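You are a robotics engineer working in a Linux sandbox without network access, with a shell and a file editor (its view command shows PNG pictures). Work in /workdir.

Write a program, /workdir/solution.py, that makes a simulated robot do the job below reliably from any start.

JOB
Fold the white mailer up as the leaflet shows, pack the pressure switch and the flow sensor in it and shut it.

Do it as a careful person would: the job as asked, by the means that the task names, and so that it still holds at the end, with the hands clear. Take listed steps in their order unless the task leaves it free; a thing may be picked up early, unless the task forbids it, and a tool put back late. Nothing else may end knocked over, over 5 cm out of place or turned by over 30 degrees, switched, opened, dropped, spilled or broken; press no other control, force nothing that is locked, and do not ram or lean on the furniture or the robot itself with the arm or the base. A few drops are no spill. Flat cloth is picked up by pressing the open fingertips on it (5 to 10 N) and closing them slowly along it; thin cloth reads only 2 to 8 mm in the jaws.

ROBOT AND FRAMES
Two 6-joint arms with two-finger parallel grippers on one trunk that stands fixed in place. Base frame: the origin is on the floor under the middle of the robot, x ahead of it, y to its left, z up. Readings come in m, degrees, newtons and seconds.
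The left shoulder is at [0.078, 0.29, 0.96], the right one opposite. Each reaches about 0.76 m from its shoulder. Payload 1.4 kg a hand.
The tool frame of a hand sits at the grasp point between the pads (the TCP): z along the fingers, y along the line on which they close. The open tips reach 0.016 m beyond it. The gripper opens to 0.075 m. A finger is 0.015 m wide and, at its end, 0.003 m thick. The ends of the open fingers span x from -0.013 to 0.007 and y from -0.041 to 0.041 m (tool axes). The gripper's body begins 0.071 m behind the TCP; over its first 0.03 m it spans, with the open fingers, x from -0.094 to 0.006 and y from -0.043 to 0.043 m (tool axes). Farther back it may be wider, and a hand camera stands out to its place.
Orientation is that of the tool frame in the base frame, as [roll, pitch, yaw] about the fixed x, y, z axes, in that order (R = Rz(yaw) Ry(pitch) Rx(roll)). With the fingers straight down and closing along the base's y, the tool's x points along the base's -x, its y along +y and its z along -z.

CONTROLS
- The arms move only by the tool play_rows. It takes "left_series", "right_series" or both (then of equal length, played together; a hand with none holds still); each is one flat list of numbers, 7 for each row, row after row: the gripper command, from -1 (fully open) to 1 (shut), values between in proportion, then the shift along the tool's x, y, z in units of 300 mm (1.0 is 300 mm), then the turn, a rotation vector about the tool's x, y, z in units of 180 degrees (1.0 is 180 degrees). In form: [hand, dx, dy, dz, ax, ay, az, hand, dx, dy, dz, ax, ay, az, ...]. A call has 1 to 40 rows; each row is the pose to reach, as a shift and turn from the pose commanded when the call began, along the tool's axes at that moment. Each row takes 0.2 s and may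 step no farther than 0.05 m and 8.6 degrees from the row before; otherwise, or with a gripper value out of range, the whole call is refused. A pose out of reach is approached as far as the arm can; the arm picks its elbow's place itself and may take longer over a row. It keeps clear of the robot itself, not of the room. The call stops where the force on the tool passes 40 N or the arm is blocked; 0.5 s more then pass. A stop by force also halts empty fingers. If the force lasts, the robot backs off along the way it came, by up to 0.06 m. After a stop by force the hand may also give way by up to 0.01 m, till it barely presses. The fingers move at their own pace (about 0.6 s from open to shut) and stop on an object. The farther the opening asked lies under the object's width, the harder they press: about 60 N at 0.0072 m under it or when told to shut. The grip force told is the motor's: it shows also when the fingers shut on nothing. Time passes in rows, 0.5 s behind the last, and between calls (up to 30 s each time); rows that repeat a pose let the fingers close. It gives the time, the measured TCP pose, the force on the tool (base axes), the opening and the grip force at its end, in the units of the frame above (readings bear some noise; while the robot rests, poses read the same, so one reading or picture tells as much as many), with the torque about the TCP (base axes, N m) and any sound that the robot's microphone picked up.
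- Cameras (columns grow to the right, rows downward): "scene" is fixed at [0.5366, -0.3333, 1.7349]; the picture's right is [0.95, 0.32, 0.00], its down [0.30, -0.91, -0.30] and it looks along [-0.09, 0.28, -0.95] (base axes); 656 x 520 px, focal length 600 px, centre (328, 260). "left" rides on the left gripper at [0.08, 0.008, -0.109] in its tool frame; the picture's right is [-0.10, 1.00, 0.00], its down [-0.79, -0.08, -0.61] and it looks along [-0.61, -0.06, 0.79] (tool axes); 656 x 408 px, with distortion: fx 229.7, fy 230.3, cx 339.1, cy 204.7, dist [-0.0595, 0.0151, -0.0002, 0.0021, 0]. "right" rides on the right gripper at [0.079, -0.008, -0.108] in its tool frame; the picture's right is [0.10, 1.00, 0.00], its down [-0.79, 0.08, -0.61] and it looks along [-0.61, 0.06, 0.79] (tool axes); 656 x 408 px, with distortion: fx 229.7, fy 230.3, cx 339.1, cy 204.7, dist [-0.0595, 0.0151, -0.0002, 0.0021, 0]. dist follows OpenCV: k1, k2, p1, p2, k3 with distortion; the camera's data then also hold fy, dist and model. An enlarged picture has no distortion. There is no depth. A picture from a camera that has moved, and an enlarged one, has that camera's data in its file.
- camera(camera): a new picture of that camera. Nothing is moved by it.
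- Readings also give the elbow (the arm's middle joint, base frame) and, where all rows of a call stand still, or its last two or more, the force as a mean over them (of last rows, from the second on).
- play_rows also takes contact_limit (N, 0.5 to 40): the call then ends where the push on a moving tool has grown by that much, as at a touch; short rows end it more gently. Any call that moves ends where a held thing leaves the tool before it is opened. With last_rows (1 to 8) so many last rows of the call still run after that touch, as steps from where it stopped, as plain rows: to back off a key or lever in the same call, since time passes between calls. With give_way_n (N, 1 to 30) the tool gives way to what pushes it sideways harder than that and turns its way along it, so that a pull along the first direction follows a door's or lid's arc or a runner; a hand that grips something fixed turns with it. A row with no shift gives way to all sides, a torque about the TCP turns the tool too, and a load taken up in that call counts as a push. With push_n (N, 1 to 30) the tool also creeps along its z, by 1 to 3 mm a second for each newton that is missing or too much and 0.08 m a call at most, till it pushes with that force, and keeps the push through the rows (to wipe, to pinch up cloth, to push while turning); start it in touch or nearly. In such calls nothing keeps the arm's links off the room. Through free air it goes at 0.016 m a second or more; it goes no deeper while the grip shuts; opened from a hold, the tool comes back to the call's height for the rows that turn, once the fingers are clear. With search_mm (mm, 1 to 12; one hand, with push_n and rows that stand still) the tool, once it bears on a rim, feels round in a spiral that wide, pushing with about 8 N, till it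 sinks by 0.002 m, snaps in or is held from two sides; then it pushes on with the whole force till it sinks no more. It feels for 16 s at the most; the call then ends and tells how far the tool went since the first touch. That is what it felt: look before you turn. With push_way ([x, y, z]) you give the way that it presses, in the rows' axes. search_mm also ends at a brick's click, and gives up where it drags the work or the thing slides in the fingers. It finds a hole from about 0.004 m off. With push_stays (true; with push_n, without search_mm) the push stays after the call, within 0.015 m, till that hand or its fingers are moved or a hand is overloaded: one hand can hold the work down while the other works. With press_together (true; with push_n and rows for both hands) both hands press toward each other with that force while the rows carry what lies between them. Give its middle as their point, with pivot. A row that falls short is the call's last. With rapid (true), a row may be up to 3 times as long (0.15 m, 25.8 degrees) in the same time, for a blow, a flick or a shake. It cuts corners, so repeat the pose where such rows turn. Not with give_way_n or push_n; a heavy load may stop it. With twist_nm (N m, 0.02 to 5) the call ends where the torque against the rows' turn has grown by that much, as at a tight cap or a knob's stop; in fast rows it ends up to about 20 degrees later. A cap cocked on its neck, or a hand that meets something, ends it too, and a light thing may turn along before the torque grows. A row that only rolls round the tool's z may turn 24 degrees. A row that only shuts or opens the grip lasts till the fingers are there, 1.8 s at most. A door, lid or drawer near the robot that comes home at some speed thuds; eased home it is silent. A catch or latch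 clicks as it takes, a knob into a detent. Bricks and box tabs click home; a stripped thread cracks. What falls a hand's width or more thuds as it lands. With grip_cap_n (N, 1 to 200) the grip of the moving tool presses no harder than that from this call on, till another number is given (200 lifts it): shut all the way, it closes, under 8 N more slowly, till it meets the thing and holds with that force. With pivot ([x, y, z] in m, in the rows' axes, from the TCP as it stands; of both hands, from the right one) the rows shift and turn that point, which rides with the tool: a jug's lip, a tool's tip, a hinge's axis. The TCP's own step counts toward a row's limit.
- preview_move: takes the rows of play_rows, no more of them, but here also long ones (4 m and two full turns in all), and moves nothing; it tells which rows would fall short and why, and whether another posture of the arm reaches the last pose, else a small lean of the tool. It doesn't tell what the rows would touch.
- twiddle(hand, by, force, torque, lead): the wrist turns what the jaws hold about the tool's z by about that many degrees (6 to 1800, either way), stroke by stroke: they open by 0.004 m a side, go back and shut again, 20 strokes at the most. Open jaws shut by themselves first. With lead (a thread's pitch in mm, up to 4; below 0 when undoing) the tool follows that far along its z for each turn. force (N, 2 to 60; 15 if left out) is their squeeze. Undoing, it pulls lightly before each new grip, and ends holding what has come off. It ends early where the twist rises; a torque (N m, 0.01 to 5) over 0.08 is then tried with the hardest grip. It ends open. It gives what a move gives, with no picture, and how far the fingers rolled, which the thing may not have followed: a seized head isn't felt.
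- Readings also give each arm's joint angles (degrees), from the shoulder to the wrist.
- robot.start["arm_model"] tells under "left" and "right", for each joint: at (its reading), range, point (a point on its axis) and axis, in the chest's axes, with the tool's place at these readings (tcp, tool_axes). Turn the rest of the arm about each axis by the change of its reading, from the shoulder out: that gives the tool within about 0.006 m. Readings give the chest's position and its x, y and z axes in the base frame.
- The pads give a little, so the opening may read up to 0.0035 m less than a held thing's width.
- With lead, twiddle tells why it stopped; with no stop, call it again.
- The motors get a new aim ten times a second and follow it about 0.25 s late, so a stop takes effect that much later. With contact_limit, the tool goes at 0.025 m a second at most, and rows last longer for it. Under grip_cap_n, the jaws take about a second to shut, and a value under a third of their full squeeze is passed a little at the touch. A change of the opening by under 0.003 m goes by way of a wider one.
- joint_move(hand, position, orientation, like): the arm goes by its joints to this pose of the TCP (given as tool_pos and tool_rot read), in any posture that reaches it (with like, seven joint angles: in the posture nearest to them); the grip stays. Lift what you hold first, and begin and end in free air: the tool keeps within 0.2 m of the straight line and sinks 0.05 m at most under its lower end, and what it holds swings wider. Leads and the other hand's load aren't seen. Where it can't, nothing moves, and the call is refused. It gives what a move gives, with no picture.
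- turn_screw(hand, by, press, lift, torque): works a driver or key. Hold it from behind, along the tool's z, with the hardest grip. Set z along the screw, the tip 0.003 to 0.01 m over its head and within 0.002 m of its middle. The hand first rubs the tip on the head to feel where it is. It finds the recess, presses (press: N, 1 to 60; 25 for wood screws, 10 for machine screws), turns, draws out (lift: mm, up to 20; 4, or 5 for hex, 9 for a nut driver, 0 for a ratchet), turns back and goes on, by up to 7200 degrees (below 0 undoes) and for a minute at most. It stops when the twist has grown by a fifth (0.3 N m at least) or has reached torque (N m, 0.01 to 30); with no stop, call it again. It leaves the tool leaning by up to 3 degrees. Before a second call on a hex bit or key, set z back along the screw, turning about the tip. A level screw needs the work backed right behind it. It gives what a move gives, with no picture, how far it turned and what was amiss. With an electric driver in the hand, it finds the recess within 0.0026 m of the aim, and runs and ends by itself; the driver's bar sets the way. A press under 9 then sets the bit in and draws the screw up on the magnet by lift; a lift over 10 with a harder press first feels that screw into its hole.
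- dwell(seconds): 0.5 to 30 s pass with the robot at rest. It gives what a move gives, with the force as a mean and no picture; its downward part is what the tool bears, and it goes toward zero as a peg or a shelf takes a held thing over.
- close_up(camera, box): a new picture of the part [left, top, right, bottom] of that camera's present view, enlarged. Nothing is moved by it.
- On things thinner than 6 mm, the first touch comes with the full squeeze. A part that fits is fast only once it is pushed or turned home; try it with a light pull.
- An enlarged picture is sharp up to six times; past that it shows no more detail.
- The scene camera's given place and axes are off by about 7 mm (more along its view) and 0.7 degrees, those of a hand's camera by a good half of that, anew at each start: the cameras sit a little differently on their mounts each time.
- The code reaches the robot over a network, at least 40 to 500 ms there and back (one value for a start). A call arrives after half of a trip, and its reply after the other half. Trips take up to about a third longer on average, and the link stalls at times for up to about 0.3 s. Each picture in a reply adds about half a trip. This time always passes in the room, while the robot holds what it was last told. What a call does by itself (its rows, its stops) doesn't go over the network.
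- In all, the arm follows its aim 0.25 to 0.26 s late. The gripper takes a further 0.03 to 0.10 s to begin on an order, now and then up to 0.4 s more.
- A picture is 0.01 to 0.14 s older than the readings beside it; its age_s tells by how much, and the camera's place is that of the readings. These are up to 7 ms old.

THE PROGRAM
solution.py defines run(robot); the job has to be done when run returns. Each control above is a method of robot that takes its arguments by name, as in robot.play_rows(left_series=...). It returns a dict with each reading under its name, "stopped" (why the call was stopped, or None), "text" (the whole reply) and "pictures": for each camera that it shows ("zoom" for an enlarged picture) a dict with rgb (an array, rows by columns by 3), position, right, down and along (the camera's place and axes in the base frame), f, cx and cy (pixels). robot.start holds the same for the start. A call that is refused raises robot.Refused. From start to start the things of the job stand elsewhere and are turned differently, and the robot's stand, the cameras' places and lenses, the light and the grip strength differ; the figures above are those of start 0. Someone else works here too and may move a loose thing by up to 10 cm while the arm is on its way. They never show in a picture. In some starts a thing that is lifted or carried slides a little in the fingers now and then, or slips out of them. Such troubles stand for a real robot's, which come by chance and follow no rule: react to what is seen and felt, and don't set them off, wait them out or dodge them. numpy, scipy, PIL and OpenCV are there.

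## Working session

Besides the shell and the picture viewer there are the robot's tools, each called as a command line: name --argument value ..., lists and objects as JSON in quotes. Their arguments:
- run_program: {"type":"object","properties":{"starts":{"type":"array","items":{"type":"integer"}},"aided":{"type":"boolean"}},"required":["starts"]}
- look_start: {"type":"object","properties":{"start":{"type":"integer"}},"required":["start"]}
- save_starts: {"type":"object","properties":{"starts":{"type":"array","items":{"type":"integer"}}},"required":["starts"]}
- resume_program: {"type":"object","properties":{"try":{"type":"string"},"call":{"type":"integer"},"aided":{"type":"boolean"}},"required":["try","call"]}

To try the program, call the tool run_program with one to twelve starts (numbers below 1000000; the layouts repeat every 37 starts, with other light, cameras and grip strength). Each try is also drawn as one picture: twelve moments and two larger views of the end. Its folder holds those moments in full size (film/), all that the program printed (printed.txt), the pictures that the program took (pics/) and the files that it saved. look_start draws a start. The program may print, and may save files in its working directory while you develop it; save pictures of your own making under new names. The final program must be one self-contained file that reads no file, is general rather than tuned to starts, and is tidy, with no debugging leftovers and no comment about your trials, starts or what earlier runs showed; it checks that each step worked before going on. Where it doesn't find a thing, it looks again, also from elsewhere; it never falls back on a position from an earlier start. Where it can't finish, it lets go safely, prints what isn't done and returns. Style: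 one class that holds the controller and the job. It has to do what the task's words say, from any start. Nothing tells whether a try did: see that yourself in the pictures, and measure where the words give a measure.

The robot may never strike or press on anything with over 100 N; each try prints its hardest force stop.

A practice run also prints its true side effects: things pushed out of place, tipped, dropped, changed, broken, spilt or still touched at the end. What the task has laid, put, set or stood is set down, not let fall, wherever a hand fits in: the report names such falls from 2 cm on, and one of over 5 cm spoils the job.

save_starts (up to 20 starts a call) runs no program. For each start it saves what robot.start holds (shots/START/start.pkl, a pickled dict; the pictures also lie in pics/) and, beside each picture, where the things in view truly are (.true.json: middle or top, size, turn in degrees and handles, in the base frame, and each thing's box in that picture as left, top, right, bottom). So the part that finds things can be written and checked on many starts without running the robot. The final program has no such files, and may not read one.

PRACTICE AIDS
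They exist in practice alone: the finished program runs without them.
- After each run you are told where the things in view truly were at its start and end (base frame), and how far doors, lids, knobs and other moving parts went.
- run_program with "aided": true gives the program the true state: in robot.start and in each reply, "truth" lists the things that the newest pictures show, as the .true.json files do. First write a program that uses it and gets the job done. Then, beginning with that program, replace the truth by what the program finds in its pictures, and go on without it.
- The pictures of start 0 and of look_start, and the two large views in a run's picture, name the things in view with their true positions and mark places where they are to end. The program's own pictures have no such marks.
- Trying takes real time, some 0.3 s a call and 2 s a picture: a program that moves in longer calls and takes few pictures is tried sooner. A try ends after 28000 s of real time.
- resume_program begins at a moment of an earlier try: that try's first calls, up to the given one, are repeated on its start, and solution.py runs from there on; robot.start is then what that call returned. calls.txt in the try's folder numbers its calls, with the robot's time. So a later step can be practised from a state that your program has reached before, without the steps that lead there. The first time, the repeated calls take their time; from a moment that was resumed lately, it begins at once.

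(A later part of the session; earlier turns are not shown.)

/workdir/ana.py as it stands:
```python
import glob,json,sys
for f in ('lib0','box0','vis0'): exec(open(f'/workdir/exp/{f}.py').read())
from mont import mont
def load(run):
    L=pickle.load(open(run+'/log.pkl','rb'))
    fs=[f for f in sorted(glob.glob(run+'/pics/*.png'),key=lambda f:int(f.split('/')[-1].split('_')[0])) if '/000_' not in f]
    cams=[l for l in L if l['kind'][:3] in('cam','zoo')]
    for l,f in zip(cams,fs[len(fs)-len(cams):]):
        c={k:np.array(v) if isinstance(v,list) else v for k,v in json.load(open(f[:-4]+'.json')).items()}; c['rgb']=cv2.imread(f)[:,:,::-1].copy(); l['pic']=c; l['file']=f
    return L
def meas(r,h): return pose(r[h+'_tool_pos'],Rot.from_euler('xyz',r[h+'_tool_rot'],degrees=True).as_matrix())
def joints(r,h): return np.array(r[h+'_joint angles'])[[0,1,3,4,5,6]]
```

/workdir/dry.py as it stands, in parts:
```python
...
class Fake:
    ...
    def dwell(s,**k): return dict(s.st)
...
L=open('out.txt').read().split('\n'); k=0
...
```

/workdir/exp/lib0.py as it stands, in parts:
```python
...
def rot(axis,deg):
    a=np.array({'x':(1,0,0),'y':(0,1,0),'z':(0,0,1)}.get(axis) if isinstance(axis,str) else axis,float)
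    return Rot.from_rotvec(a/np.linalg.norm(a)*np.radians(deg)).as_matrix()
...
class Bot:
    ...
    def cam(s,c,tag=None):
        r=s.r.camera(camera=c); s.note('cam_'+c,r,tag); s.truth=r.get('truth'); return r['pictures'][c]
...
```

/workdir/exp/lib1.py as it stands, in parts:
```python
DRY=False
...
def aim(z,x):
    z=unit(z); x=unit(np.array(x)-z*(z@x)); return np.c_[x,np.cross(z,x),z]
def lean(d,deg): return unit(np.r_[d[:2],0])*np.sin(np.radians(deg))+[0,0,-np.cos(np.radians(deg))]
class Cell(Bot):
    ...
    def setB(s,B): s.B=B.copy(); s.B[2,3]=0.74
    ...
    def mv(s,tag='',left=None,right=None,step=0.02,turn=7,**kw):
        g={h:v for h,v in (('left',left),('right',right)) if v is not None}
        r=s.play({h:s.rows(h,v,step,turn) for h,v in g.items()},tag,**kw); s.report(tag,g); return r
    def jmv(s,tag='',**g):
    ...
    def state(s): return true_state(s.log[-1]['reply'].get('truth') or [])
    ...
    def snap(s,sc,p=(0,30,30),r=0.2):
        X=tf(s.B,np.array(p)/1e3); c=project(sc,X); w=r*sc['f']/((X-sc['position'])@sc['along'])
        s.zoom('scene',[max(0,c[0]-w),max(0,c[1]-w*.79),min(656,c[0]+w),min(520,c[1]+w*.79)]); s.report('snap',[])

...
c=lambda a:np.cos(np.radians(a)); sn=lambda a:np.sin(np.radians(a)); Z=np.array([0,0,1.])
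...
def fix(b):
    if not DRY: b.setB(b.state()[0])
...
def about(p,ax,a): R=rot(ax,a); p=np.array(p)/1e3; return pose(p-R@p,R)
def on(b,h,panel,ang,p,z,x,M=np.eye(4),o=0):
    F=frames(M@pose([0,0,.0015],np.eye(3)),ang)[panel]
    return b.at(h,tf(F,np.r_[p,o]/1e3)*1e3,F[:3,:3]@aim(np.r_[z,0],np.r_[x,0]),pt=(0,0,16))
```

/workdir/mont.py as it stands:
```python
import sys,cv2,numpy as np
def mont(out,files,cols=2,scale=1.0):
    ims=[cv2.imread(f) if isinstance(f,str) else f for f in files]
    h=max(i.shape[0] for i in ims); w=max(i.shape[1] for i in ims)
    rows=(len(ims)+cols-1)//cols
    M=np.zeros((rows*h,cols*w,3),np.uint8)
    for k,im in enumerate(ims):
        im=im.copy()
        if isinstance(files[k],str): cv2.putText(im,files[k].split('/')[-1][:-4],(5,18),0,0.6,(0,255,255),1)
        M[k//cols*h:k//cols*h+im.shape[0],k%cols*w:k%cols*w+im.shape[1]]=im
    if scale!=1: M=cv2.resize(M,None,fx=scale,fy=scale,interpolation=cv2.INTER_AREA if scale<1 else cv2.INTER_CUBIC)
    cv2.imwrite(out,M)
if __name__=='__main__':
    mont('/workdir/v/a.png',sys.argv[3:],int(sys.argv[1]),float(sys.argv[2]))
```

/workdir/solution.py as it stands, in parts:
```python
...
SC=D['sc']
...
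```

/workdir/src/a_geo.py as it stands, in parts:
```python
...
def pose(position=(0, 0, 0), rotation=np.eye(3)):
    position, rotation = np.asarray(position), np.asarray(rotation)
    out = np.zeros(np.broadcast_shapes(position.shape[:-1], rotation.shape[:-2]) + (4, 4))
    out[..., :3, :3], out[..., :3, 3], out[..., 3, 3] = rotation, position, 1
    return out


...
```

```bash
cd /workdir && cat exp/lib1.py && cat mk.py show.sh dry.py
```

```text
DRY=False
STIFF=np.array([330,330,330,15,16,11.])
def dT(x): return pose(x[:3],Rot.from_rotvec(x[3:6]).as_matrix())
CAL_SIGMA=np.r_[.3,.3,.3,3,3,3,[3]*3,[.3]*3,[15]*3]
def true_fk(K,p,q):
    T,pt,a=K.chain(q); c=tf(T,[-0.044,0,-0.095]); g=np.zeros(6)
    for j,ms in ((3,((0.47,pt[4]),(0.4,pt[5]),(0.7,c))),(4,((0.4,pt[5]),(0.7,c)))):
        r=sum(m*(x-pt[j]) for m,x in ms); g[j]=-9.81*(r[1]*a[j][0]-r[0]*a[j][1])
    R=rot('y',-1.2)
    return pose(pt[0]-R@pt[0]+p[12:15]*1e-3,R)@K.fk(q+p[:6]+[0,1.2,0,0,0,0]+g*[0,0,0,.48,1.25,0])
def true_ik(K,p,G,q):
    N=G
    for _ in range(4):
        q,e=K.ik(N,q); T=true_fk(K,p,q); F=K.fk(q)
        if np.abs(T-G).max()<3e-5: break
        N=pose(F[:3,3]+G[:3,3]-T[:3,3],G[:3,:3]@T[:3,:3].T@F[:3,:3])
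    return q,e
def unit(v): v=np.array(v,float); return v/np.linalg.norm(v)
def aim(z,x):
    z=unit(z); x=unit(np.array(x)-z*(z@x)); return np.c_[x,np.cross(z,x),z]
def lean(d,deg): return unit(np.r_[d[:2],0])*np.sin(np.radians(deg))+[0,0,-np.cos(np.radians(deg))]
class Cell(Bot):
    """poses in true coordinates; points in box mm, height above the table"""
    def __init__(s,robot,model,cal,B,state=None):
        Bot.__init__(s,robot); s.kin={h:Kin(model[h],np.array([0,0,.96])) for h in s.cmd}; s.cal=cal; s.setB(B); s.out=open('out.txt','w')
        s.pt={h:np.array([0,0,16.]) for h in s.cmd}
        s.F={h:np.zeros(3) for h in s.cmd}
        s.goal={h:true_fk(s.kin[h],cal[h],s.kin[h].ik(s.cmd[h],s.q(h))[0]) for h in s.cmd}
        if state: s.cmd,s.grip,s.n,(s.goal,s.F,s.pt,s.B,s.ang)=state
    def note(s,kind,r,tag=None):
        if r.get('stopped'): s.last=r; s.cmd={h:s.meas(h) for h in s.cmd}
        Bot.note(s,kind,r,tag); s.log[-1]['st']=(dict(s.goal),dict(s.F),dict(s.pt),s.B.copy(),dict(s.__dict__.get('ang',{})))
    def setB(s,B): s.B=B.copy(); s.B[2,3]=0.74
    def say(s,*a): print(*a,file=s.out,flush=True)
    def true(s,h): return true_fk(s.kin[h],s.cal[h],s.kin[h].ik(s.meas(h),s.q(h))[0])
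    def at(s,h,p,R=None,pt=None):
        if pt is not None: s.pt[h]=np.array(pt,float)
        R=s.__dict__.setdefault('lastR',{}).get(h,s.goal[h][:3,:3]) if R is None else s.B[:3,:3]@R
        s.__dict__.setdefault('lastR',{})[h]=R
        return pose(tf(s.B,np.array(p)/1e3)-R@s.pt[h]/1e3,R)
    def tip(s,h,T=None): return tf(inv(s.B)@(s.true(h) if T is None else T),s.pt[h]/1e3)*1e3
    def rows(s,h,goals,step=0.02,turn=7):
        out=[]; A=s.goal[h]; g=s.grip[h]; K=s.kin[h]; q=s.q(h)
        for G in goals if isinstance(goals,list) else [goals]:
            F0=s.F[h]
            if isinstance(G,tuple):
                for x in G[1:]:
                    if np.isscalar(x): g=x/1e3
                    else: s.F[h]=s.B[:3,:3]@np.array(x,float)
                G=G[0]
            n=int(max(1,np.ceil(np.linalg.norm(s.F[h]-F0)/4),np.ceil(np.linalg.norm(G[:3,3]-A[:3,3])/step),np.ceil(np.degrees(np.linalg.norm(rv(A[:3,:3].T@G[:3,:3])))/turn)))
            P=pose(s.pt[h]/1e3,np.eye(3))
            for i in range(n):
                q,e=true_ik(K,s.cal[h],blend(A@P,G@P,(i+1)/n)@inv(P),q)
                T,pt,ax=K.chain(q); F=F0+(s.F[h]-F0)*(i+1)/n
                out.append((K.fk(q+np.degrees(np.cross(ax,tf(T,s.pt[h]/1e3)-pt)@F/STIFF)),g))
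                if e>1e-3:
                    s.say('UNREACH',h,q,e*1e3)
                    if not DRY: raise SystemExit
            A=G
        s.goal[h]=A; A=s.cmd[h]; fine=[]
        for T,g in out:
            n=int(max(1,np.ceil(np.linalg.norm(T[:3,3]-A[:3,3])/.048),np.ceil(np.degrees(np.linalg.norm(rv(A[:3,:3].T@T[:3,:3])))/8.4)))
            fine+=[(blend(A,T,(i+1)/n),g) for i in range(n)]; A=T
        return fine
    def force(s,h):
        K=s.kin[h]; q=K.ik(s.meas(h),s.q(h))[0]; qc=K.ik(s.cmd[h],q)[0]; T,pt,ax=K.chain(q); w=np.array([1,1,1,10,10,10.])
        return s.B[:3,:3].T@np.linalg.lstsq(np.cross(ax,tf(T,s.pt[h]/1e3)-pt)*w[:,None],np.radians(qc-q)*STIFF*w,rcond=None)[0]
    def mv(s,tag='',left=None,right=None,step=0.02,turn=7,**kw):
        g={h:v for h,v in (('left',left),('right',right)) if v is not None}
        r=s.play({h:s.rows(h,v,step,turn) for h,v in g.items()},tag,**kw); s.report(tag,g); return r
    def jmv(s,tag='',**g):
        rows={}
        for h,G in g.items():
            G,gr=G if isinstance(G,tuple) else (G,None)
            if isinstance(G,str): q=np.array(PARK[h],float); G=true_fk(s.kin[h],s.cal[h],q)
            else:
                q,e=min((true_ik(s.kin[h],s.cal[h],G,SEED[:5]+[k]) for k in (0,-90,90)),key=lambda r:r[1])
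                if e>1e-3: s.say('UNREACH',h,q,e*1e3); raise SystemExit
            rows[h]=jpath(s,h,q,None if gr is None else gr/1e3); s.goal[h]=G; s.F[h]=np.zeros(3)
        s.play(rows,tag); s.report(tag,g)
    def state(s): return true_state(s.log[-1]['reply'].get('truth') or [])
    def report(s,tag,hs):
        s.lastR={}
        r=s.last; B,ang,th=s.state(); t=f'{s.n} {tag}:'
        for h in hs: t+=f" {h[0].upper()} c{s.tip(h,s.goal[h]).round().astype(int)} t{s.tip(h)} F{s.force(h)} o{r[h+'_opening']*1e3:.0f}"
        if B is not None:
            m=th['white mailer']; d=(tf(inv(s.B),m['centre'])*1e3).round().astype(int); key=(tuple(d),m['yaw'],m['tilt'])
            if key!=getattr(s,'key',None): t+=f" box{d} {m['yaw']:.0f} {m['tilt']}"
            s.key=key
        old=s.__dict__.setdefault('ang',{})
        t+=' |'+''.join(f' {k}={v:.0f}' for k,v in sorted(ang.items()) if abs(v-old.get(k,0))>=1); old.update({k:v for k,v in ang.items() if abs(v-old.get(k,0))>=1})
        for k in r:
            if 'reach' in k or 'sound' in k or 'heard' in k: t+=f' {k}:{r[k]}'
        if r['stopped']: t+=' STOP'
        import re; s.say(re.sub(r'\[ +','[',re.sub(' +',' ',t)))
        if r['stopped'] or 'reach' in t: raise SystemExit
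    def snap(s,sc,p=(0,30,30),r=0.2):
        X=tf(s.B,np.array(p)/1e3); c=project(sc,X); w=r*sc['f']/((X-sc['position'])@sc['along'])
        s.zoom('scene',[max(0,c[0]-w),max(0,c[1]-w*.79),min(656,c[0]+w),min(520,c[1]+w*.79)]); s.report('snap',[])

def seg(a,b,r,n): return [np.r_[np.array(a)+(np.array(b)-a)*t,r] for t in np.linspace(0,1,n)]
TOOL={'tip':seg([0,0,10],[0,0,-20],8,3),'web':seg([-15,0,-20],[-75,0,-62],14,5)+seg([-15,0,-50],[-40,0,-50],22,2),
 'body':sum((seg([x,-33,-79],[x,33,-79],10,5) for x in (-86,-65,-44,-24,-4)),[]),'motor':seg([-44,0,-110],[-44,0,-170],30,4),'cam':seg([-20,0,-126],[70,0,-126],7,6)+[[86,0,-122,18]]}
def balls(K,q):
    T,pt,ax=K.chain(q); out=[];nm=[]
    for k,v in TOOL.items():
        v=np.array(v,float)/1e3; out+=list(np.c_[tf(T,v[:,:3]),v[:,3]]); nm+=[k]*len(v)
    c=pt[4]+ax[4]*((pt[5]-pt[4])@ax[4]); d=unit(pt[4]-c)
    for k,v in (('m5',seg(c+d*.03,c+d*.075,.03,3)),('l4',seg(c+d*.05,pt[3],.03,3)),('m4',seg(pt[3]-ax[3]*.015,pt[3]+ax[3]*.015,.035,2)),('fore',seg(pt[3],pt[2],.035,8)),('upper',seg(pt[1]*.5+pt[2]*.5,pt[2],.04,4))): out+=v; nm+=[k]*len(v)
    return np.array(out),nm
c=lambda a:np.cos(np.radians(a)); sn=lambda a:np.sin(np.radians(a)); Z=np.array([0,0,1.])
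def slide(b,x,y,yaw,pts={'left':(-115,0),'right':(115,0)},ln=8,back=0):
    for _ in range(3):
        a=(yaw-np.degrees(np.arctan2(b.B[1,0],b.B[0,0]))+180)%360-180; d=b.B[:3,:3].T@(np.array([x,y,.74])-b.B[:3,3])*1e3
        if abs(a)<6 and np.linalg.norm(d)<15: return
        B0=b.B; sg={'left':1,'right':-1}
        def P(h,t,z,F=0):
            p=lambda t:d*t+rot('z',a*t)@np.r_[pts[h],z]
            G=b.at(h,p(t),rot('z',a*t)@aim(lean([sg[h],0],ln),[sg[h]*back,-1,0]),pt=(0,0,16))
            return (G,0,-F*Z+0.55*F*unit(p(t+.01)-p(t))*(0<t<1))
        b.jmv('over',**{h:P(h,0,50)[:2] for h in pts})
        b.mv('down',**{h:[P(h,0,6),P(h,0,3,13)] for h in pts})
        b.mv('drag',**{h:[P(h,t,3,13) for t in np.r_[np.linspace(0,.999,13)[1:],.999,1]] for h in pts})
        b.mv('up',**{h:[P(h,1,4),P(h,1,70)] for h in pts})
        b.cam('scene'); b.setB(true_state(b.truth)[0] if not DRY else pose(tf(B0,d/1e3),rot('z',a)@B0[:3,:3]))
    raise SystemExit
def dwell(b,t): b.note('dwell',b.r.dwell(seconds=t)); b.report('dwell',[])
def pick(b,h,name,E,d,r,O,g,N,top=26):
    E=np.array(E,float); d=np.array(d,float); sg=-np.sign(O[:,1]@d); H=lambda *a,**k:b.at(h,*a,**k)
    b.say('---',name,g,N)
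    b.mv('down',**{h:[(H(E-7*d+12*Z,O,pt=(0,sg*g/2,16)),g,[0,0,0]),H(E-7*d+5*Z),H(E-6*d+1.5*Z)]})
    b.mv('in',**{h:[(H(E+Z),N*d*.5-2*Z),(H(E+d+Z),N*d-3*Z)]},step=.002)
    for A in ((2,8),range(14,top+1,6)):
        b.mv('arc',**{h:[(H(E+d*(r-(r-2)*c(a))+Z*(1+r*sn(a))),N*(d*c(a)-Z*sn(a))) for a in A]},step=.003)
    ok=DRY or b.ang.get(name,0)>8
    if not ok: b.mv('off',**{h:[(H(E+d*(r-(r+10)*c(top))+Z*(r+10)*sn(top)),[0,0,0]),H(E-10*d+12*Z)]})
    return ok
def fix(b):
    if not DRY: b.setB(b.state()[0])
def peek(b,h,w=55):
    b.zoom(h,[(345 if h=='right' else 333)-w,188-w*.62,(345 if h=='right' else 333)+w,188+w*.62]); b.report('peek',[])
def about(p,ax,a): R=rot(ax,a); p=np.array(p)/1e3; return pose(p-R@p,R)
def on(b,h,panel,ang,p,z,x,M=np.eye(4),o=0):
    F=frames(M@pose([0,0,.0015],np.eye(3)),ang)[panel]
    return b.at(h,tf(F,np.r_[p,o]/1e3)*1e3,F[:3,:3]@aim(np.r_[z,0],np.r_[x,0]),pt=(0,0,16))
"""mk.py experiment start [run call]: assemble solution.py for an experiment"""
import sys,pickle,base64
d=pickle.load(open('/workdir/v/cals.pkl','rb'))[int(sys.argv[2])]; d['state']=None
if len(sys.argv)>3:
    l=[l for l in pickle.load(open(sys.argv[3]+'/log.pkl','rb')) if l['n']==int(sys.argv[4])][-1]; d['state']=(l['cmd'],l['grip'],l['n'],l['st'])
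src=''.join(open(f'/workdir/exp/{f}.py').read() for f in ('lib0','box0','lib1'))
src+=f"import base64\nD=pickle.loads(base64.b64decode({base64.b64encode(pickle.dumps(d))!r}))\nSC=D['sc']\n"
src+=open(f'/workdir/exp/{sys.argv[1]}.py').read()
src+='''
def run(robot):
    b=Cell(robot,D['model'],D['cal'],D['B'],D['state'])
    try: job(b,lambda *a,**k:b.at('left',*a,**k),lambda *a,**k:b.at('right',*a,**k))
    except SystemExit: pass
    finally: b.save()
'''
open('/workdir/solution.py','w').write(src)
#!/bin/bash
R=${3:-$(ls -dt /workdir/runs/* | head -1)}; date; echo $R; cat $R/out.txt; cd /workdir; P=$(ls $R/pics/*.png 2>/dev/null| grep -v /000_); [ -n "$P" ] && python3 mont.py ${1:-3} ${2:-0.8} $P; true
"""kinematic dry run of solution.py: no physics"""
import sys,pickle,numpy as np,importlib.util,os
from scipy.spatial.transform import Rotation as Rot
sp=importlib.util.spec_from_file_location('s','/workdir/solution.py'); S=importlib.util.module_from_spec(sp); sp.loader.exec_module(S)
class Fake:
    def __init__(s):
        s.start=pickle.load(open(f'/workdir/shots/{sys.argv[1]}/start.pkl','rb')); s.st={k:v for k,v in s.start.items() if k!='pictures'}; s.st['stopped']=None; s.t=0
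        s.K={h:S.Kin(s.start['arm_model'][h],np.array([0,0,.96])) for h in('left','right')}
        s.cmd={h:S.pose(s.st[h+'_tool_pos'],Rot.from_euler('xyz',s.st[h+'_tool_rot'],degrees=True).as_matrix()) for h in s.K}
        if S.D['state']:
            for h in s.K:
                q=min((s.K[h].ik(S.D['state'][0][h],S.SEED[:5]+[k]) for k in(0,-90,90)),key=lambda r:r[1])[0]; s.st[h+'_joint angles']=list(np.insert(q,2,0)); s.set(h,S.D['state'][0][h])
            s.start=dict(s.st)
    def set(s,h,T):
        s.cmd[h]=T; q,e=s.K[h].ik(T,np.array(s.st[h+'_joint angles'])[[0,1,3,4,5,6]])
        s.st[h+'_joint angles']=list(np.insert(q,2,0)); s.st[h+'_tool_pos']=T[:3,3]; s.st[h+'_tool_rot']=Rot.from_matrix(T[:3,:3]).as_euler('xyz',degrees=True)
    def play_rows(s,**k):
        A=dict(s.cmd); W={}; Rw={h:np.reshape(k[h+'_series'],(-1,7)) for h in s.K if h+'_series' in k}; rows=list(Rw.values())[0]
        def w(key,v,lim,txt=''):
            if v<lim and v<W.get(key,(1e9,))[0]: W[key]=(round(v),txt)
        for i in range(len(rows)):
            for h in Rw: r=Rw[h][i]; s.set(h,A[h]@S.pose(r[1:4]*.3,Rot.from_rotvec(r[4:]*np.pi).as_matrix()))
            Q={h:np.array(s.st[h+'_joint angles'])[[0,1,3,4,5,6]] for h in s.K}; B={h:S.balls(s.K[h],Q[h]) for h in Q}; nm=B['left'][1]
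            for h in Rw:
                X=B[h][0]*1e3; d=np.hypot(np.maximum(0,X[:,0]-160),np.maximum(0,np.maximum(X[:,2]-856,785-X[:,2])))-X[:,3]; w(h[0]+'beam',d.min(),35,nm[d.argmin()])
                d=X[10:,2]-X[10:,3]-740; w(h[0]+'table',d.min(),8,nm[10+d.argmin()])
                m=np.minimum(Q[h]-s.K[h].range[:,0],s.K[h].range[:,1]-Q[h])-[0,0,15,0,0,0]; w(h[0]+'joint',m.min(),8,str(m.argmin()+1))
            X,Y=B['left'][0],B['right'][0]; d=(np.linalg.norm(X[:,None,:3]-Y[None,:,:3],axis=2)-X[:,None,3]-Y[None,:,3])*1e3; i,j=np.unravel_index(d.argmin(),d.shape); w('arms',d.min(),40,nm[i]+'-'+nm[j])
        if W: print(sys._getframe(1).f_locals['s'].n+1,sys._getframe(1).f_locals['tag'],W)
        s.t+=len(rows)*.2+.8; return dict(s.st)
    def camera(s,camera): return dict(s.st,pictures=s.start.get('pictures') or {camera:None})
    def close_up(s,**k): return dict(s.st,pictures={'zoom':None})
    def dwell(s,**k): return dict(s.st)
os.makedirs('/tmp/dry',exist_ok=True); os.chdir('/tmp/dry'); f=Fake(); S.DRY=True; S.run(f)
L=open('out.txt').read().split('\n'); k=0
for i,l in enumerate(L):
    if 'UNREACH' in l and 'UNREACH' not in L[i+1]: print(l,'->',L[i+1][:30])
print('time',round(f.t),'calls',len([l for l in L if l[:1].isdigit()]))
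```

```bash
cd /workdir && cat exp/lib0.py exp/box0.py; echo ------; cat exp/e13.py; echo ------; cat exp/e14.py; echo -----; cat fmap.py
```

```text
import numpy as np, pickle, time, cv2
from scipy.spatial.transform import Rotation as Rot
def pose(p,R):
    T=np.eye(4); T[:3,:3]=R; T[:3,3]=p; return T
def rot(axis,deg):
    a=np.array({'x':(1,0,0),'y':(0,1,0),'z':(0,0,1)}.get(axis) if isinstance(axis,str) else axis,float)
    return Rot.from_rotvec(a/np.linalg.norm(a)*np.radians(deg)).as_matrix()
DOWN=np.diag([-1.,1,-1])
inv=np.linalg.inv
def rv(R): return Rot.from_matrix(R).as_rotvec()
def blend(A,B,s):
    return pose(A[:3,3]*(1-s)+B[:3,3]*s, A[:3,:3]@Rot.from_rotvec(rv(A[:3,:3].T@B[:3,:3])*s).as_matrix())
class Kin:
    def __init__(s,m,chest):
        k=[0,1,3,4,5,6]
        s.at=np.array(m['at'])[k]; s.range=np.array(m['range'])[k]
        s.pt=np.array(m['point'])[k]+chest; s.ax=np.array(m['axis'])[k]; s.ax/=np.linalg.norm(s.ax,axis=1)[:,None]
        s.T=pose(np.array(m['tcp'])+chest,Rot.from_matrix(np.array(m['tool_axes']).T).as_matrix())
    def chain(s,q):
        T=np.eye(4); pts=[]; axs=[]; Ts=[]
        Rs=Rot.from_rotvec(s.ax*np.radians(np.asarray(q)-s.at)[:,None]).as_matrix()
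        for i in range(6):
            pts.append(T[:3,:3]@s.pt[i]+T[:3,3]); axs.append(T[:3,:3]@s.ax[i])
            T=T@pose(s.pt[i]-Rs[i]@s.pt[i],Rs[i]); Ts.append(T)
        s.links=Ts
        return T@s.T,np.array(pts),np.array(axs)
    def fk(s,q): return s.chain(q)[0]
    def ik(s,G,q):
        q=np.array(q,float)
        for _ in range(40):
            T,p,a=s.chain(q)
            e=np.r_[G[:3,3]-T[:3,3],0.2*rv(G[:3,:3]@T[:3,:3].T)]
            if np.linalg.norm(e)<1e-6: break
            J=np.vstack([np.cross(a,T[:3,3]-p).T,0.2*a.T])
            d=np.degrees(np.linalg.solve(J.T@J+1e-5*np.eye(6),J.T@e))
            q=np.clip(q+d*min(1,25/np.abs(d).max()),s.range[:,0],s.range[:,1])
        return q,np.linalg.norm(e)
class Bot:
    def __init__(s,robot,cmd=None,grip=None):
        s.r=robot; s.last=robot.start; s.log=[]; s.n=0
        s.cmd=cmd or {h:s.meas(h) for h in ('left','right')}
        s.grip=grip or {h:0.075 for h in s.cmd}
        if 'arm_model' in robot.start:
            s.kin={h:Kin(robot.start['arm_model'][h],np.array([0,0,.96])) for h in s.cmd}
        s.log.append(dict(kind='start',n=0,reply={k:v for k,v in robot.start.items() if k!='pictures'}))
    def meas(s,h):
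        return pose(s.last[h+'_tool_pos'],Rot.from_euler('xyz',s.last[h+'_tool_rot'],degrees=True).as_matrix())
    def q(s,h): return np.array(s.last[h+'_joint angles'])[[0,1,3,4,5,6]]
    def note(s,kind,r,tag=None):
        s.n+=1
        if 'left_tool_pos' in r: s.last=r
        s.log.append(dict(kind=kind,n=s.n,tag=tag,cmd={h:s.cmd[h].copy() for h in s.cmd},grip=dict(s.grip),reply={k:v for k,v in r.items() if k!='pictures'},last={k:v for k,v in s.last.items() if k not in('pictures','truth')}))
        if r.get('stopped'): print('STOPPED',s.n,r['stopped'])
    def save(s): pickle.dump(s.log,open('log.pkl','wb'))
    def play(s,rows,tag=None,**kw):
        n=max(len(v) for v in rows.values())
        rows={h:v+[v[-1]]*(n-len(v)) for h,v in rows.items()}
        for i in range(0,n,40):
            a={}
            for h,v in rows.items():
                ser=[]
                for T,g in v[i:i+40]:
                    D=inv(s.cmd[h])@T
                    ser+=[float(np.clip(1-2*g/0.075,-1,1))]+list(D[:3,3]/0.3)+list(rv(D[:3,:3])/np.pi)
                a[h+'_series']=[float(x) for x in ser]
            r=s.r.play_rows(**a,**kw)
            for h,v in rows.items(): s.cmd[h],s.grip[h]=v[i:i+40][-1]
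            s.note('rows',r,tag)
            if r['stopped']: break
        return r
    def path(s,h,goals,step=0.03,turn=8,grip=None):
        out=[]; A=s.cmd[h]; g=s.grip[h] if grip is None else grip
        for B in goals if isinstance(goals,list) else [goals]:
            if isinstance(B,tuple): B,g=B
            n=int(max(1,np.ceil(np.linalg.norm(B[:3,3]-A[:3,3])/step),np.ceil(np.degrees(np.linalg.norm(rv(A[:3,:3].T@B[:3,:3])))/turn)))
            out+=[(blend(A,B,(i+1)/n),g) for i in range(n)]; A=B
        return out
    def go(s,h,goals,step=0.03,turn=8,grip=None,**kw):
        return s.play({h:s.path(h,goals,step,turn,grip)},**kw)
    def jump(s,h,T):
        r=s.r.joint_move(hand=h,position=[float(x) for x in T[:3,3]],orientation=[float(x) for x in Rot.from_matrix(T[:3,:3]).as_euler('xyz',degrees=True)])
        s.cmd[h]=T.copy(); s.note('joint',r); return r
    def cam(s,c,tag=None):
        r=s.r.camera(camera=c); s.note('cam_'+c,r,tag); s.truth=r.get('truth'); return r['pictures'][c]
    def zoom(s,c,box,tag=None):
        r=s.r.close_up(camera=c,box=[int(x) for x in box]); s.note('zoom_'+c,r,tag); s.truth=r.get('truth'); return r['pictures']['zoom']
def project(c,X):
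    X=np.asarray(X)-c['position']; z=X@c['along']
    return np.stack([X@c['right']/z*c['f']+c['cx'],X@c['down']/z*c.get('fy',c['f'])+c['cy']],-1)
np.set_printoptions(precision=1,suppress=True,linewidth=200)
def jpath(b,h,q1,grip=None):
    K=b.kin[h]; q0,e=K.ik(b.cmd[h],b.q(h)); n=1
    while True:
        Ts=[K.fk(q0+(np.asarray(q1)-q0)*i/n) for i in range(n+1)]
        m=max(max(np.linalg.norm(A[:3,3]-B[:3,3])/0.045,np.degrees(np.linalg.norm(rv(A[:3,:3].T@B[:3,:3])))/8.3) for A,B in zip(Ts,Ts[1:]))
        if m<=1: break
        n=max(n+1,int(n*m))
    return [(T,b.grip[h] if grip is None else grip) for T in Ts[1:]]
PARK={'left':[-25,-15,125,60,90,0],'right':[-25,-15,125,60,90,0]}
SEED=[30,30,100,50,90,0]
def _sym(h): return h+[(-u,v) for u,v in h[::-1] if u]
THICK=0.003
def _panels():
    P={}
    P['base']=(None,None,None,_sym([(83.3,-51.5),(83.3,51.5)]))
    P['front']=('base',(0,-51.5),(-1,0),_sym([(0,-95.6),(5.5,-97),(9.3,-101),(10.9,-106.6),(80,-106.6),(80,-51.5)]))
    P['back']=('base',(0,51.5),(1,0),_sym([(80,51.5),(80,106.6)]))
    P['lid']=('back',(0,106.6),(1,0),_sym([(72.1,106.6),(72.1,206.1)]))
    P['tuck']=('lid',(0,206.1),(1,0),_sym([(67,206.1),(67,235),(65.5,242.3),(61.3,248.5),(55,252.7),(48,254.2)]))
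    ear=[(80,54.7),(123,54.7),(126.8,58.8),(126.8,88.6),(102,103.2),(80,104.8)]
    for n,s in (('r',1),('l',-1)):
        m=lambda pts:[(s*u,v) for u,v in pts][::s]
        P['fear_'+n]=('front',(s*80,0),(0,-s),m([(u,-v) for u,v in ear[::-1]]))
        P['bear_'+n]=('back',(s*80,0),(0,-s),m(ear))
        P['outer_'+n]=('base',(s*83.3,0),(0,-s),m([(83.3,-51.5),(88,-53.1),(138.4,-53.1),(138.4,53.1),(88,53.1),(83.3,51.5)]))
        P['top_'+n]=('outer_'+n,(s*138.4,0),(0,-s),m([(138.4,-49),(145.1,-48.7),(145.1,48.7),(138.4,49)]))
        P['inner_'+n]=('top_'+n,(s*145.1,0),(0,-s),m([(145.1,-48.7),(197.3,-45.8),(197.3,-9.8),(200.3,-7.8),(200.3,7.8),(197.3,9.8),(197.3,45.8),(145.1,48.7)]))
        P['wing_'+n]=('lid',(s*72.1,0),(0,-s),m([(72.1,108.8),(79,110),(87,114),(95,120.5),(103,129.5),(110,139.5),(117.3,151.3),(117.3,183.3),(72.1,199)]))
    return {k:(p,None if h is None else np.r_[h,0]/1e3,None if a is None else np.r_[a,0.],np.c_[np.array(o),np.zeros(len(o))]/1e3) for k,(p,h,a,o) in P.items()}
PANELS=_panels()
TRUE={'front':'front wall','back':'back wall','lid':'lid','tuck':'tuck flap'}
for _n,_s in (('r','right'),('l','left')):
    TRUE.update({'fear_'+_n:_s+' front ear','bear_'+_n:_s+' back ear','outer_'+_n:_s+' outer wall','top_'+_n:_s+' wall top','inner_'+_n:_s+' inner wall','wing_'+_n:_s+' lid wing'})
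def frames(B,ang):
    F={}
    for k,(p,h,a,o) in PANELS.items():
        if p is None: F[k]=B
        else:
            R=Rot.from_rotvec(a*np.radians(ang.get(k,0))).as_matrix(); F[k]=F[p]@pose(h-R@h,R)
    return F
def tf(T,X): return np.asarray(X)@T[:3,:3].T+T[:3,3]
def true_state(truth):
    th={t['name']:t for t in truth}
    ang={k:th['white mailer '+n]['now'] for k,n in TRUE.items() if 'white mailer '+n in th}
    m=th.get('white mailer')
    if m is None: return None,ang,th
    return pose(np.r_[m['centre'][:2],0.7415 if m['centre'][2]<0.7425 else m['centre'][2]],rot('z',m['yaw'])),ang,th
def true_flat(truth):
    B,ang,th=true_state(truth)
    piv={'back':(0,51.5),'front':(0,-51.5),'lid':(0,106.6),'tuck':(0,206.1)}; cen={'back':(0,79.1),'front':(0,-78.6),'lid':(0,156.4),'tuck':(0,230)}
    for n,s in (('r',1),('l',-1)):
        for k,a,c in (('bear_',(80,79.8),(102.4,77.6)),('fear_',(80,-79.8),(102.4,-77.6)),('outer_',(83.3,0),(110.9,0)),('top_',(138.4,0),(141.7,0)),('inner_',(145.1,0),(172,0)),('wing_',(72.1,154.9),(92,157))):
            piv[k+n]=(s*a[0],a[1]); cen[k+n]=(s*c[0],c[1])
    A=[(0,0)]; X=[B[:2,3]]
    for k in ang:
        t=th['white mailer '+TRUE[k]]; A+=[piv[k],cen[k]]; X+=[t['pivot'][:2],t['centre'][:2]]
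    A=np.array(A)/1e3@[1,1j]; X=np.array(X)@[1,1j]
    a=np.angle(np.sum((X-X.mean())*np.conj(A-A.mean()))); c=X.mean()-A.mean()*np.exp(1j*a)
    return pose([c.real,c.imag,0.7415],rot('z',np.degrees(a)))
------
def job(b,L,R):
    fix(b); U=50
    def P(a,r,o=0,sl=20,ah=None):
        w=lambda a:np.array([0,-c(a),sn(a)]); n=np.array([0,sn(a),c(a)])
        return L(np.array([U,-51.5,1.5])+r*w(a)+o*n,aim(-w(ah or a)*c(sl)+[sn(sl),0,0],[-1,0,0]),pt=(0,0,16))
    Rm=b.B[:3,:3].T@P(30,50)[:3,:3]; lo=(0,-np.sign(Rm[2,1])*9,16)
    b.mv('round',left=[(L([U,-120,40],Rm,pt=lo),18),L([U,-116,4])]); b.cam('left')
    b.mv('in',left=[L([U,-95,4])],step=.006); peek(b,'left')
    b.mv('lift',left=[P(28,45,7)])
    b.mv('pinch',left=[(P(30,45),0)]*3); peek(b,'left')
    for a in (45,60,80): b.mv('fold',left=[(P(a,46),[0,0,-3])])
    b.mv('back',left=[(P(a,46),[0,0,0]) for a in (60,42)])
    b.mv('deep',left=[(P(42,46),16),P(42,22)]); peek(b,'left')
    b.mv('pinch',left=[(P(42,22),0)]*3)
    for a in (60,80,100,120,135,145): b.mv('fold',left=[(P(a,22,sl=30),[0,0,-4])])
    b.cam('left'); dwell(b,5)
    b.mv('back',left=[(P(a,22,sl=30),[0,0,-2]) for a in (130,115,100,88)])
    b.mv('open',left=[(P(88,22,sl=30),30,[0,0,0]),P(88,90)])
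    b.snap(SC)
------
def job(b,L,R):
    fix(b)
    E=lambda a,M=np.eye(4),d=0,sl=38:on(b,'left','bear_l',{'back':a},(-92-d*c(sl),83+d*sn(sl)),(c(sl),-sn(sl)),(0,-1),M)
    T=lambda t:about([0,-51.5,0],'x',t)
    W=lambda r,t=0:on(b,'right','front',{'front':84},(45,-51.5-r),(0,1),(-1,0),T(t))
    b.jmv('away',left=(L([-150,60,150],aim(lean([1,0],40),[-1,0,0])),70))
    b.jmv('over',right=(W(90),30))
    b.mv('pinch',right=[W(30),(W(30),0),W(30),W(30)])
    b.mv('tilt',right=[W(30,t) for t in (15,30,45)]); b.cam('left'); b.report('look',[])
    t=27 if DRY else b.state()[2]['white mailer']['tilt']
    b.jmv('ear',left=E(0,T(t),60)); b.cam('left')
    b.mv('in',left=[E(0,T(t))]); b.cam('left')
    b.mv('pinch',left=[(E(0,T(t)),0)]*4)
    b.mv('off',right=[(W(30,45),40),W(30,45),W(95,45)])
    b.jmv('park',right='P')
    for a,tt in ((12,20),(27,10),(42,0),(60,0),(90,0),(120,0),(138,0)): b.mv('fold',left=[(E(a,T(tt)),[0,0,-3*(tt==0)])])
    b.snap(SC); dwell(b,5)
    b.mv('back',left=[(E(a),[0,0,-2]) for a in (125,110,95,86)])
    b.mv('open',left=[(E(86),30,[0,0,0]),E(86,d=70)])
    b.snap(SC)
-----
exec(open('/workdir/src/a_geo.py').read())
np.set_printoptions(precision=1,suppress=True,linewidth=200)
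def margins(side,T):
    q=solve(side,T); B=hull(side,q); j=joint_room(q)
    return j.min(-2),trunk_room(B).min(-1),(B[...,10:,2]-BALL_RADII[10:]).min((-1,-2))
def fmap(side,P,yaws,xs=(330,360,390,420,450),ys=(160,120,80,40,0,-40,-80),title=''):
    P=np.array(P); print(title,'table',round(margins(side,lying(390,50,yaws[0])@P)[2]),' cols y',ys)
    print('    '+''.join(f'yaw {w}'.ljust(len(ys)*3+2) for w in yaws))
    for x in xs[::-1]:
        row=f'{x} '
        for w in yaws:
            j,t,_=margins(side,np.array([lying(x,y,w) for y in ys])[:,None]@P)
            row+=''.join((f' j{a.argmin()+1}' if a.min()<3 else ' bm' if b<20 else f'{int(min(a.min(),b/2,99)):3d}') for a,b in zip(j,t))+' |'
        print(row)
def grip(name,ang,p,head,cam,o=0): return folded(name,ang)@aim(np.r_[p,1.5+o],(cos(head),sin(head),0),np.array(cam,float))
```

View /workdir/start0/pics/000_scene.png

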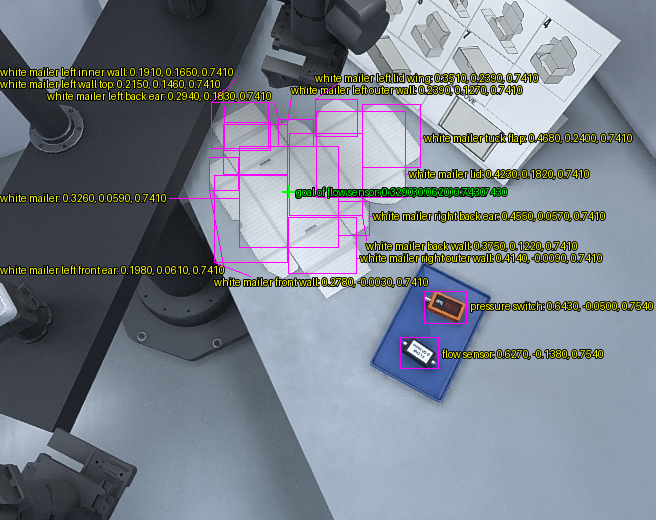

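View /workdir/v/lay.png

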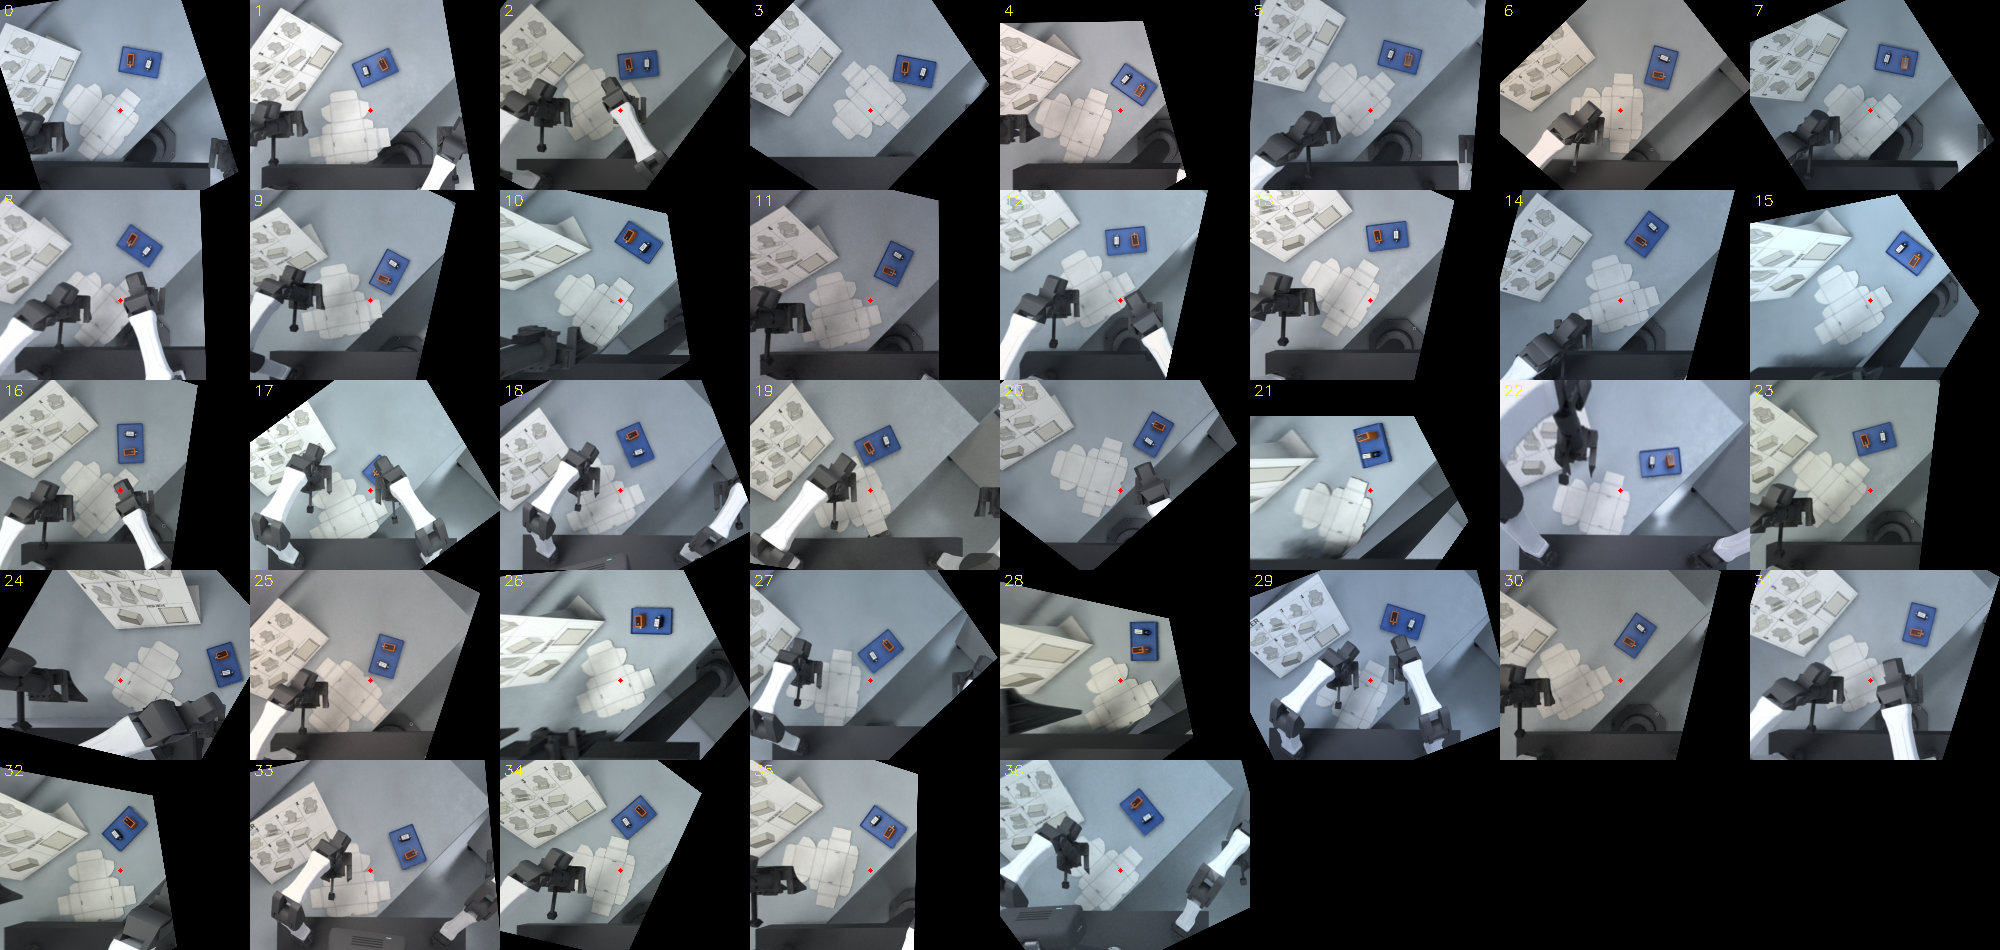

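```bash
cd /workdir && tail -12 runs/038_start14/out.txt; ls runs/038_start14/pics | tail; cat exp/vis0.py; cat lay.py
```

```text
50 peek: |
51 pinch: L c[50 -68 16] t[49.4 -67.4 17. ] F[-0.1 0.4 -0.2] o2 box[1 1 2] -39 0 | front=42
52 fold: L c[50 -62 21] t[44.5 -59. 20.3] F[2.5 -0.1 -5.9] o2 box[-2 7 1] -43 0 | front=58
53 fold: L c[50 -55 23] t[44.7 -51.7 22.9] F[3. -0.6 -8.1] o2 | front=78
54 fold: L c[50 -48 23] t[45.4 -45. 23.2] F[3.8 -2.2 -10. ] o2 box[-2 7 1] -42 0 | front=98
55 fold: L c[50 -40 21] t[47.9 -38.6 20.4] F[2.4 -2.6 -7.2] o2 box[-1 4 1] -40 0 | front=120
56 fold: L c[50 -36 17] t[48.7 -35. 17.2] F[1.7 -2.4 -5.4] o2 box[0 4 1] -40 0 | front=134
57 fold: L c[50 -33 14] t[50.4 -33. 16.4] F[1.4 -2.2 -5.8] o2 box[1 3 3] -40 1 | fear_l=-7 fear_r=-7 front=142
59 dwell: box[1 3 1] -40 0 | fear_l=-17 fear_r=-17 front=144
60 back: L c[50 -52 23] t[51.2 -51.9 24.2] F[-0.3 0.1 -2.2] o2 box[1 1 2] -40 0 | fear_l=-5 fear_r=-5 front=88
61 open: L c[50 -55 91] t[50.7 -53.5 92.5] F[0.1 -0.3 -1.3] o30 | front=84
62 snap: |
055_zoom.json
055_zoom.png
058_zoom.json
058_zoom.png
065_zoom.json
065_zoom.png
075_left.json
075_left.png
080_zoom.json
080_zoom.png
from scipy.ndimage import map_coordinates
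def cam_pose(c): 
    return pose(c['position'],Rot.from_matrix(np.array([c['right'],c['down'],c['along']]).T).as_matrix())
def pix(c,X):
    z=np.maximum(X[...,2],1e-3); x=X[...,0]/z; y=X[...,1]/z
    if 'dist' in c:
        k1,k2,p1,p2,k3=c['dist']; r=np.minimum(x*x+y*y,6); g=1+r*(k1+r*(k2+r*k3))
        x,y=x*g+2*p1*x*y+p2*(r+2*x*x),y*g+p1*(r+2*y*y)+2*p2*x*y
    return np.stack([x*c['f']+c['cx']-.5,y*c.get('fy',c['f'])+c['cy']-.5],-1)
def flat_outline(step=0.003):
    P=[];N=[]
    polys=[(p[3][:,:2]*1e3).astype('f4') for p in PANELS.values()]
    for k,(p,h,a,o) in PANELS.items():
        for A,Bq in zip(o,np.roll(o,-1,0)):
            L=np.linalg.norm(Bq-A); d=(Bq-A)/L; n=np.array([d[1],-d[0],0]); m=max(1,int(round(L/step)))
            for i in range(m):
                x=A+d*L*(i+.5)/m
                if any(cv2.pointPolygonTest(g,tuple(float(v) for v in (x+n*e)[:2]*1e3),False)>0 for g in polys for e in (0.0005,0.005)): continue
                if abs(x[0])>0.196 and abs(x[1])<0.011: continue
                P.append(x+[0,0,THICK/2]); N.append(n)
    return np.array(P),np.array(N)
FLAT=flat_outline()
def dT(x): return pose(x[:3],Rot.from_rotvec(x[3:6]).as_matrix())
def fit_flat(c,M,ranges=(28,20,14,9,6,4,3,3)):
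    g=cv2.cvtColor(c['rgb'],cv2.COLOR_RGB2GRAY).astype('f4'); H,W=g.shape
    dark=cv2.dilate(cv2.morphologyEx((g<0.42*np.percentile(g,85)).astype('u1'),cv2.MORPH_OPEN,np.ones((7,7))),np.ones((9,9)))
    lg=np.log(cv2.GaussianBlur(g,(0,0),0.8)+20)
    P,N=FLAT; Tn=np.cross(N,[0,0,1])
    for R in ranges:
        X=tf(M,P); p=pix(c,X); t=pix(c,tf(M,P+Tn*1e-4))-p; n=np.c_[t[:,1],-t[:,0]]; n/=np.linalg.norm(n,axis=1)[:,None]+1e-12
        n*=np.sign(((pix(c,tf(M,P+N*1e-4))-p)*n).sum(1))[:,None]
        s=np.arange(-R-1,R+1.01,0.5); S=p[:,None]+s[:,None]*n[:,None]
        v=map_coordinates(lg,[S[...,1],S[...,0]],order=1,cval=np.nan); bad=map_coordinates(dark,[S[...,1],S[...,0]],order=0,cval=1)
        d=np.nan_to_num(v[:,:-2]-v[:,2:])*(1-bad[:,1:-1]); sc=np.minimum(d,0.05)+0.05*d; sc=sc*np.exp(-0.5*(s[1:-1]/R)**2)
        pk=(d[:,1:-1]>=d[:,:-2])&(d[:,1:-1]>d[:,2:])&(d[:,:-2]>0)&(d[:,2:]>0)
        j=np.argmax(sc[:,1:-1]*pk,1)+1; i=np.arange(len(P)); a,b_,e=d[i,j-1],d[i,j],d[i,j+1]
        ok=(b_>0.015)&pk[i,j-1]&(X[:,2]>0.02)
        off=s[j+1]+0.25*(a-e)/np.minimum(a-2*b_+e,-1e-9); tg=(p+off[:,None]*n)[ok]; nn=n[ok]
        res=lambda M:((pix(c,tf(M,P[ok]))-tg)*nn).sum(1)
        for it in range(5):
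            r=res(M); J=np.stack([(res(dT(np.eye(6)[k]*1e-5)@M)-r)/1e-5 for k in range(6)],1)
            w=1/(1+(r/(R/6))**2)**2/(R/6)**2
            A=J.T@(J*w[:,None])
            M=dT(-np.linalg.solve(A+np.diag([1e6]*3+[1e3]*3)*(1 if R>10 else 0.01),J.T@(w*r)))@M
    r=res(M); vis=(X[:,2]>0.02)&(bad.max(1)==0)
    fit_flat.corr=(P[ok][np.abs(r)<1],tg[np.abs(r)<1],nn[np.abs(r)<1])
    return M,A,(np.abs(r)<1).sum(),vis.sum(),np.sqrt(np.mean(r[np.abs(r)<1]**2))
from ana import *
def back(c,p,z):
    d=c['along']+c['right']*(p[0]-c['cx'])/c['f']+c['down']*(p[1]-c['cy'])/c['f']; return c['position']+d*(z-c['position'][2])/d[2]
S={s:pickle.load(open(f'shots/{s}/start.pkl','rb'))['pictures']['scene'] for s in range(37)}
np.set_printoptions(precision=3)
for s,ps in ((9,[(75,203),(190,184),(236,500)]),(4,[(912-656,593-520),(783-656,575-520)]),(19,[(1197-656,377),(1170-656,377)]),(32,[(1567-1312,663-520),(1440-1312,654-520)])):
    print(s,[back(S[s],p,0.893) for p in ps])
c=S[21]; X=back(c,(351,743-520),0.893); print(X,[(z,project(c,[.16,.41,z]).round()) for z in (.893,.85,.83,.81,.79)])
ims=[]
for s in range(37):
    y,x=np.meshgrid(np.arange(.6,-.65,-.005),np.arange(.95,0,-.005)); p=project(S[s],np.stack([x,y,0*x+.742],-1)).astype('f4')
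    im=cv2.remap(cv2.GaussianBlur(S[s]['rgb'][:,:,::-1],(0,0),1),p[...,0],p[...,1],cv2.INTER_LINEAR); cv2.putText(im,str(s),(3,15),0,.5,(0,255,255)); cv2.circle(im,(120,110),2,(0,0,255),-1); ims.append(im)
mont('v/a.png',ims,8)
```

```bash
cd /workdir && cat > exp/e14.py <<'E'
def job(b,L,R):
    fix(b)
    E=lambda a,M=np.eye(4),d=0,sl=48:on(b,'left','bear_l',{'back':a},(-97-d*sn(sl),84+d*c(sl)),(sn(sl),-c(sl)),(0,-1),M)
    T=lambda t,z=0:pose([0,0,z/1e3],np.eye(3))@about([0,-51.5,0],'x',t)
    W=lambda r,t=0,z=0:on(b,'right','front',{'front':84},(45,-51.5-r),(0,1),(-1,0),T(t,z))
    b.jmv('away',left=(L([-150,60,150],aim(lean([1,0],20),[-1,0,0])),70))
    b.jmv('over',right=(W(90),30))
    b.mv('pinch',right=[W(30),(W(30),0),W(30),W(30)])
    b.mv('tilt',right=[W(30,t) for t in (15,30,50)])
    b.setB(pose([.44,.0,.74],rot('z',-42)))
    b.mv('carry',right=[W(30,50,3)]); b.cam('left'); b.snap(SC)
    t=30 if DRY else b.state()[2]['white mailer']['tilt']
    b.jmv('ear',left=E(0,T(t),50)); b.cam('left')
    b.mv('in',left=[E(0,T(t))]); b.cam('left')
    b.mv('pinch',left=[(E(0,T(t)),0)]*4)
    b.mv('off',right=[(W(30,50),40),W(30,50),W(95,50)])
    b.jmv('park',right='P')
    for a,tt in ((12,25),(30,15),(50,0),(70,0),(90,0),(120,0),(138,0)): b.mv('fold',left=[(E(a,T(tt)),[0,0,-3*(tt==0)])])
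    b.snap(SC); dwell(b,5)
    b.mv('back',left=[(E(a),[0,0,-2]) for a in (125,110,95,86)])
    b.mv('open',left=[(E(86),30,[0,0,0]),E(86,d=70)])
    b.snap(SC)
E
python3 mk.py e14 14 runs/038_start14 62 && python3 dry.py 14
```

```text
75 off {'rjoint': (6, '3')}
83 fold {'lbeam': (22, 'm4')}
time 36 calls 23
```

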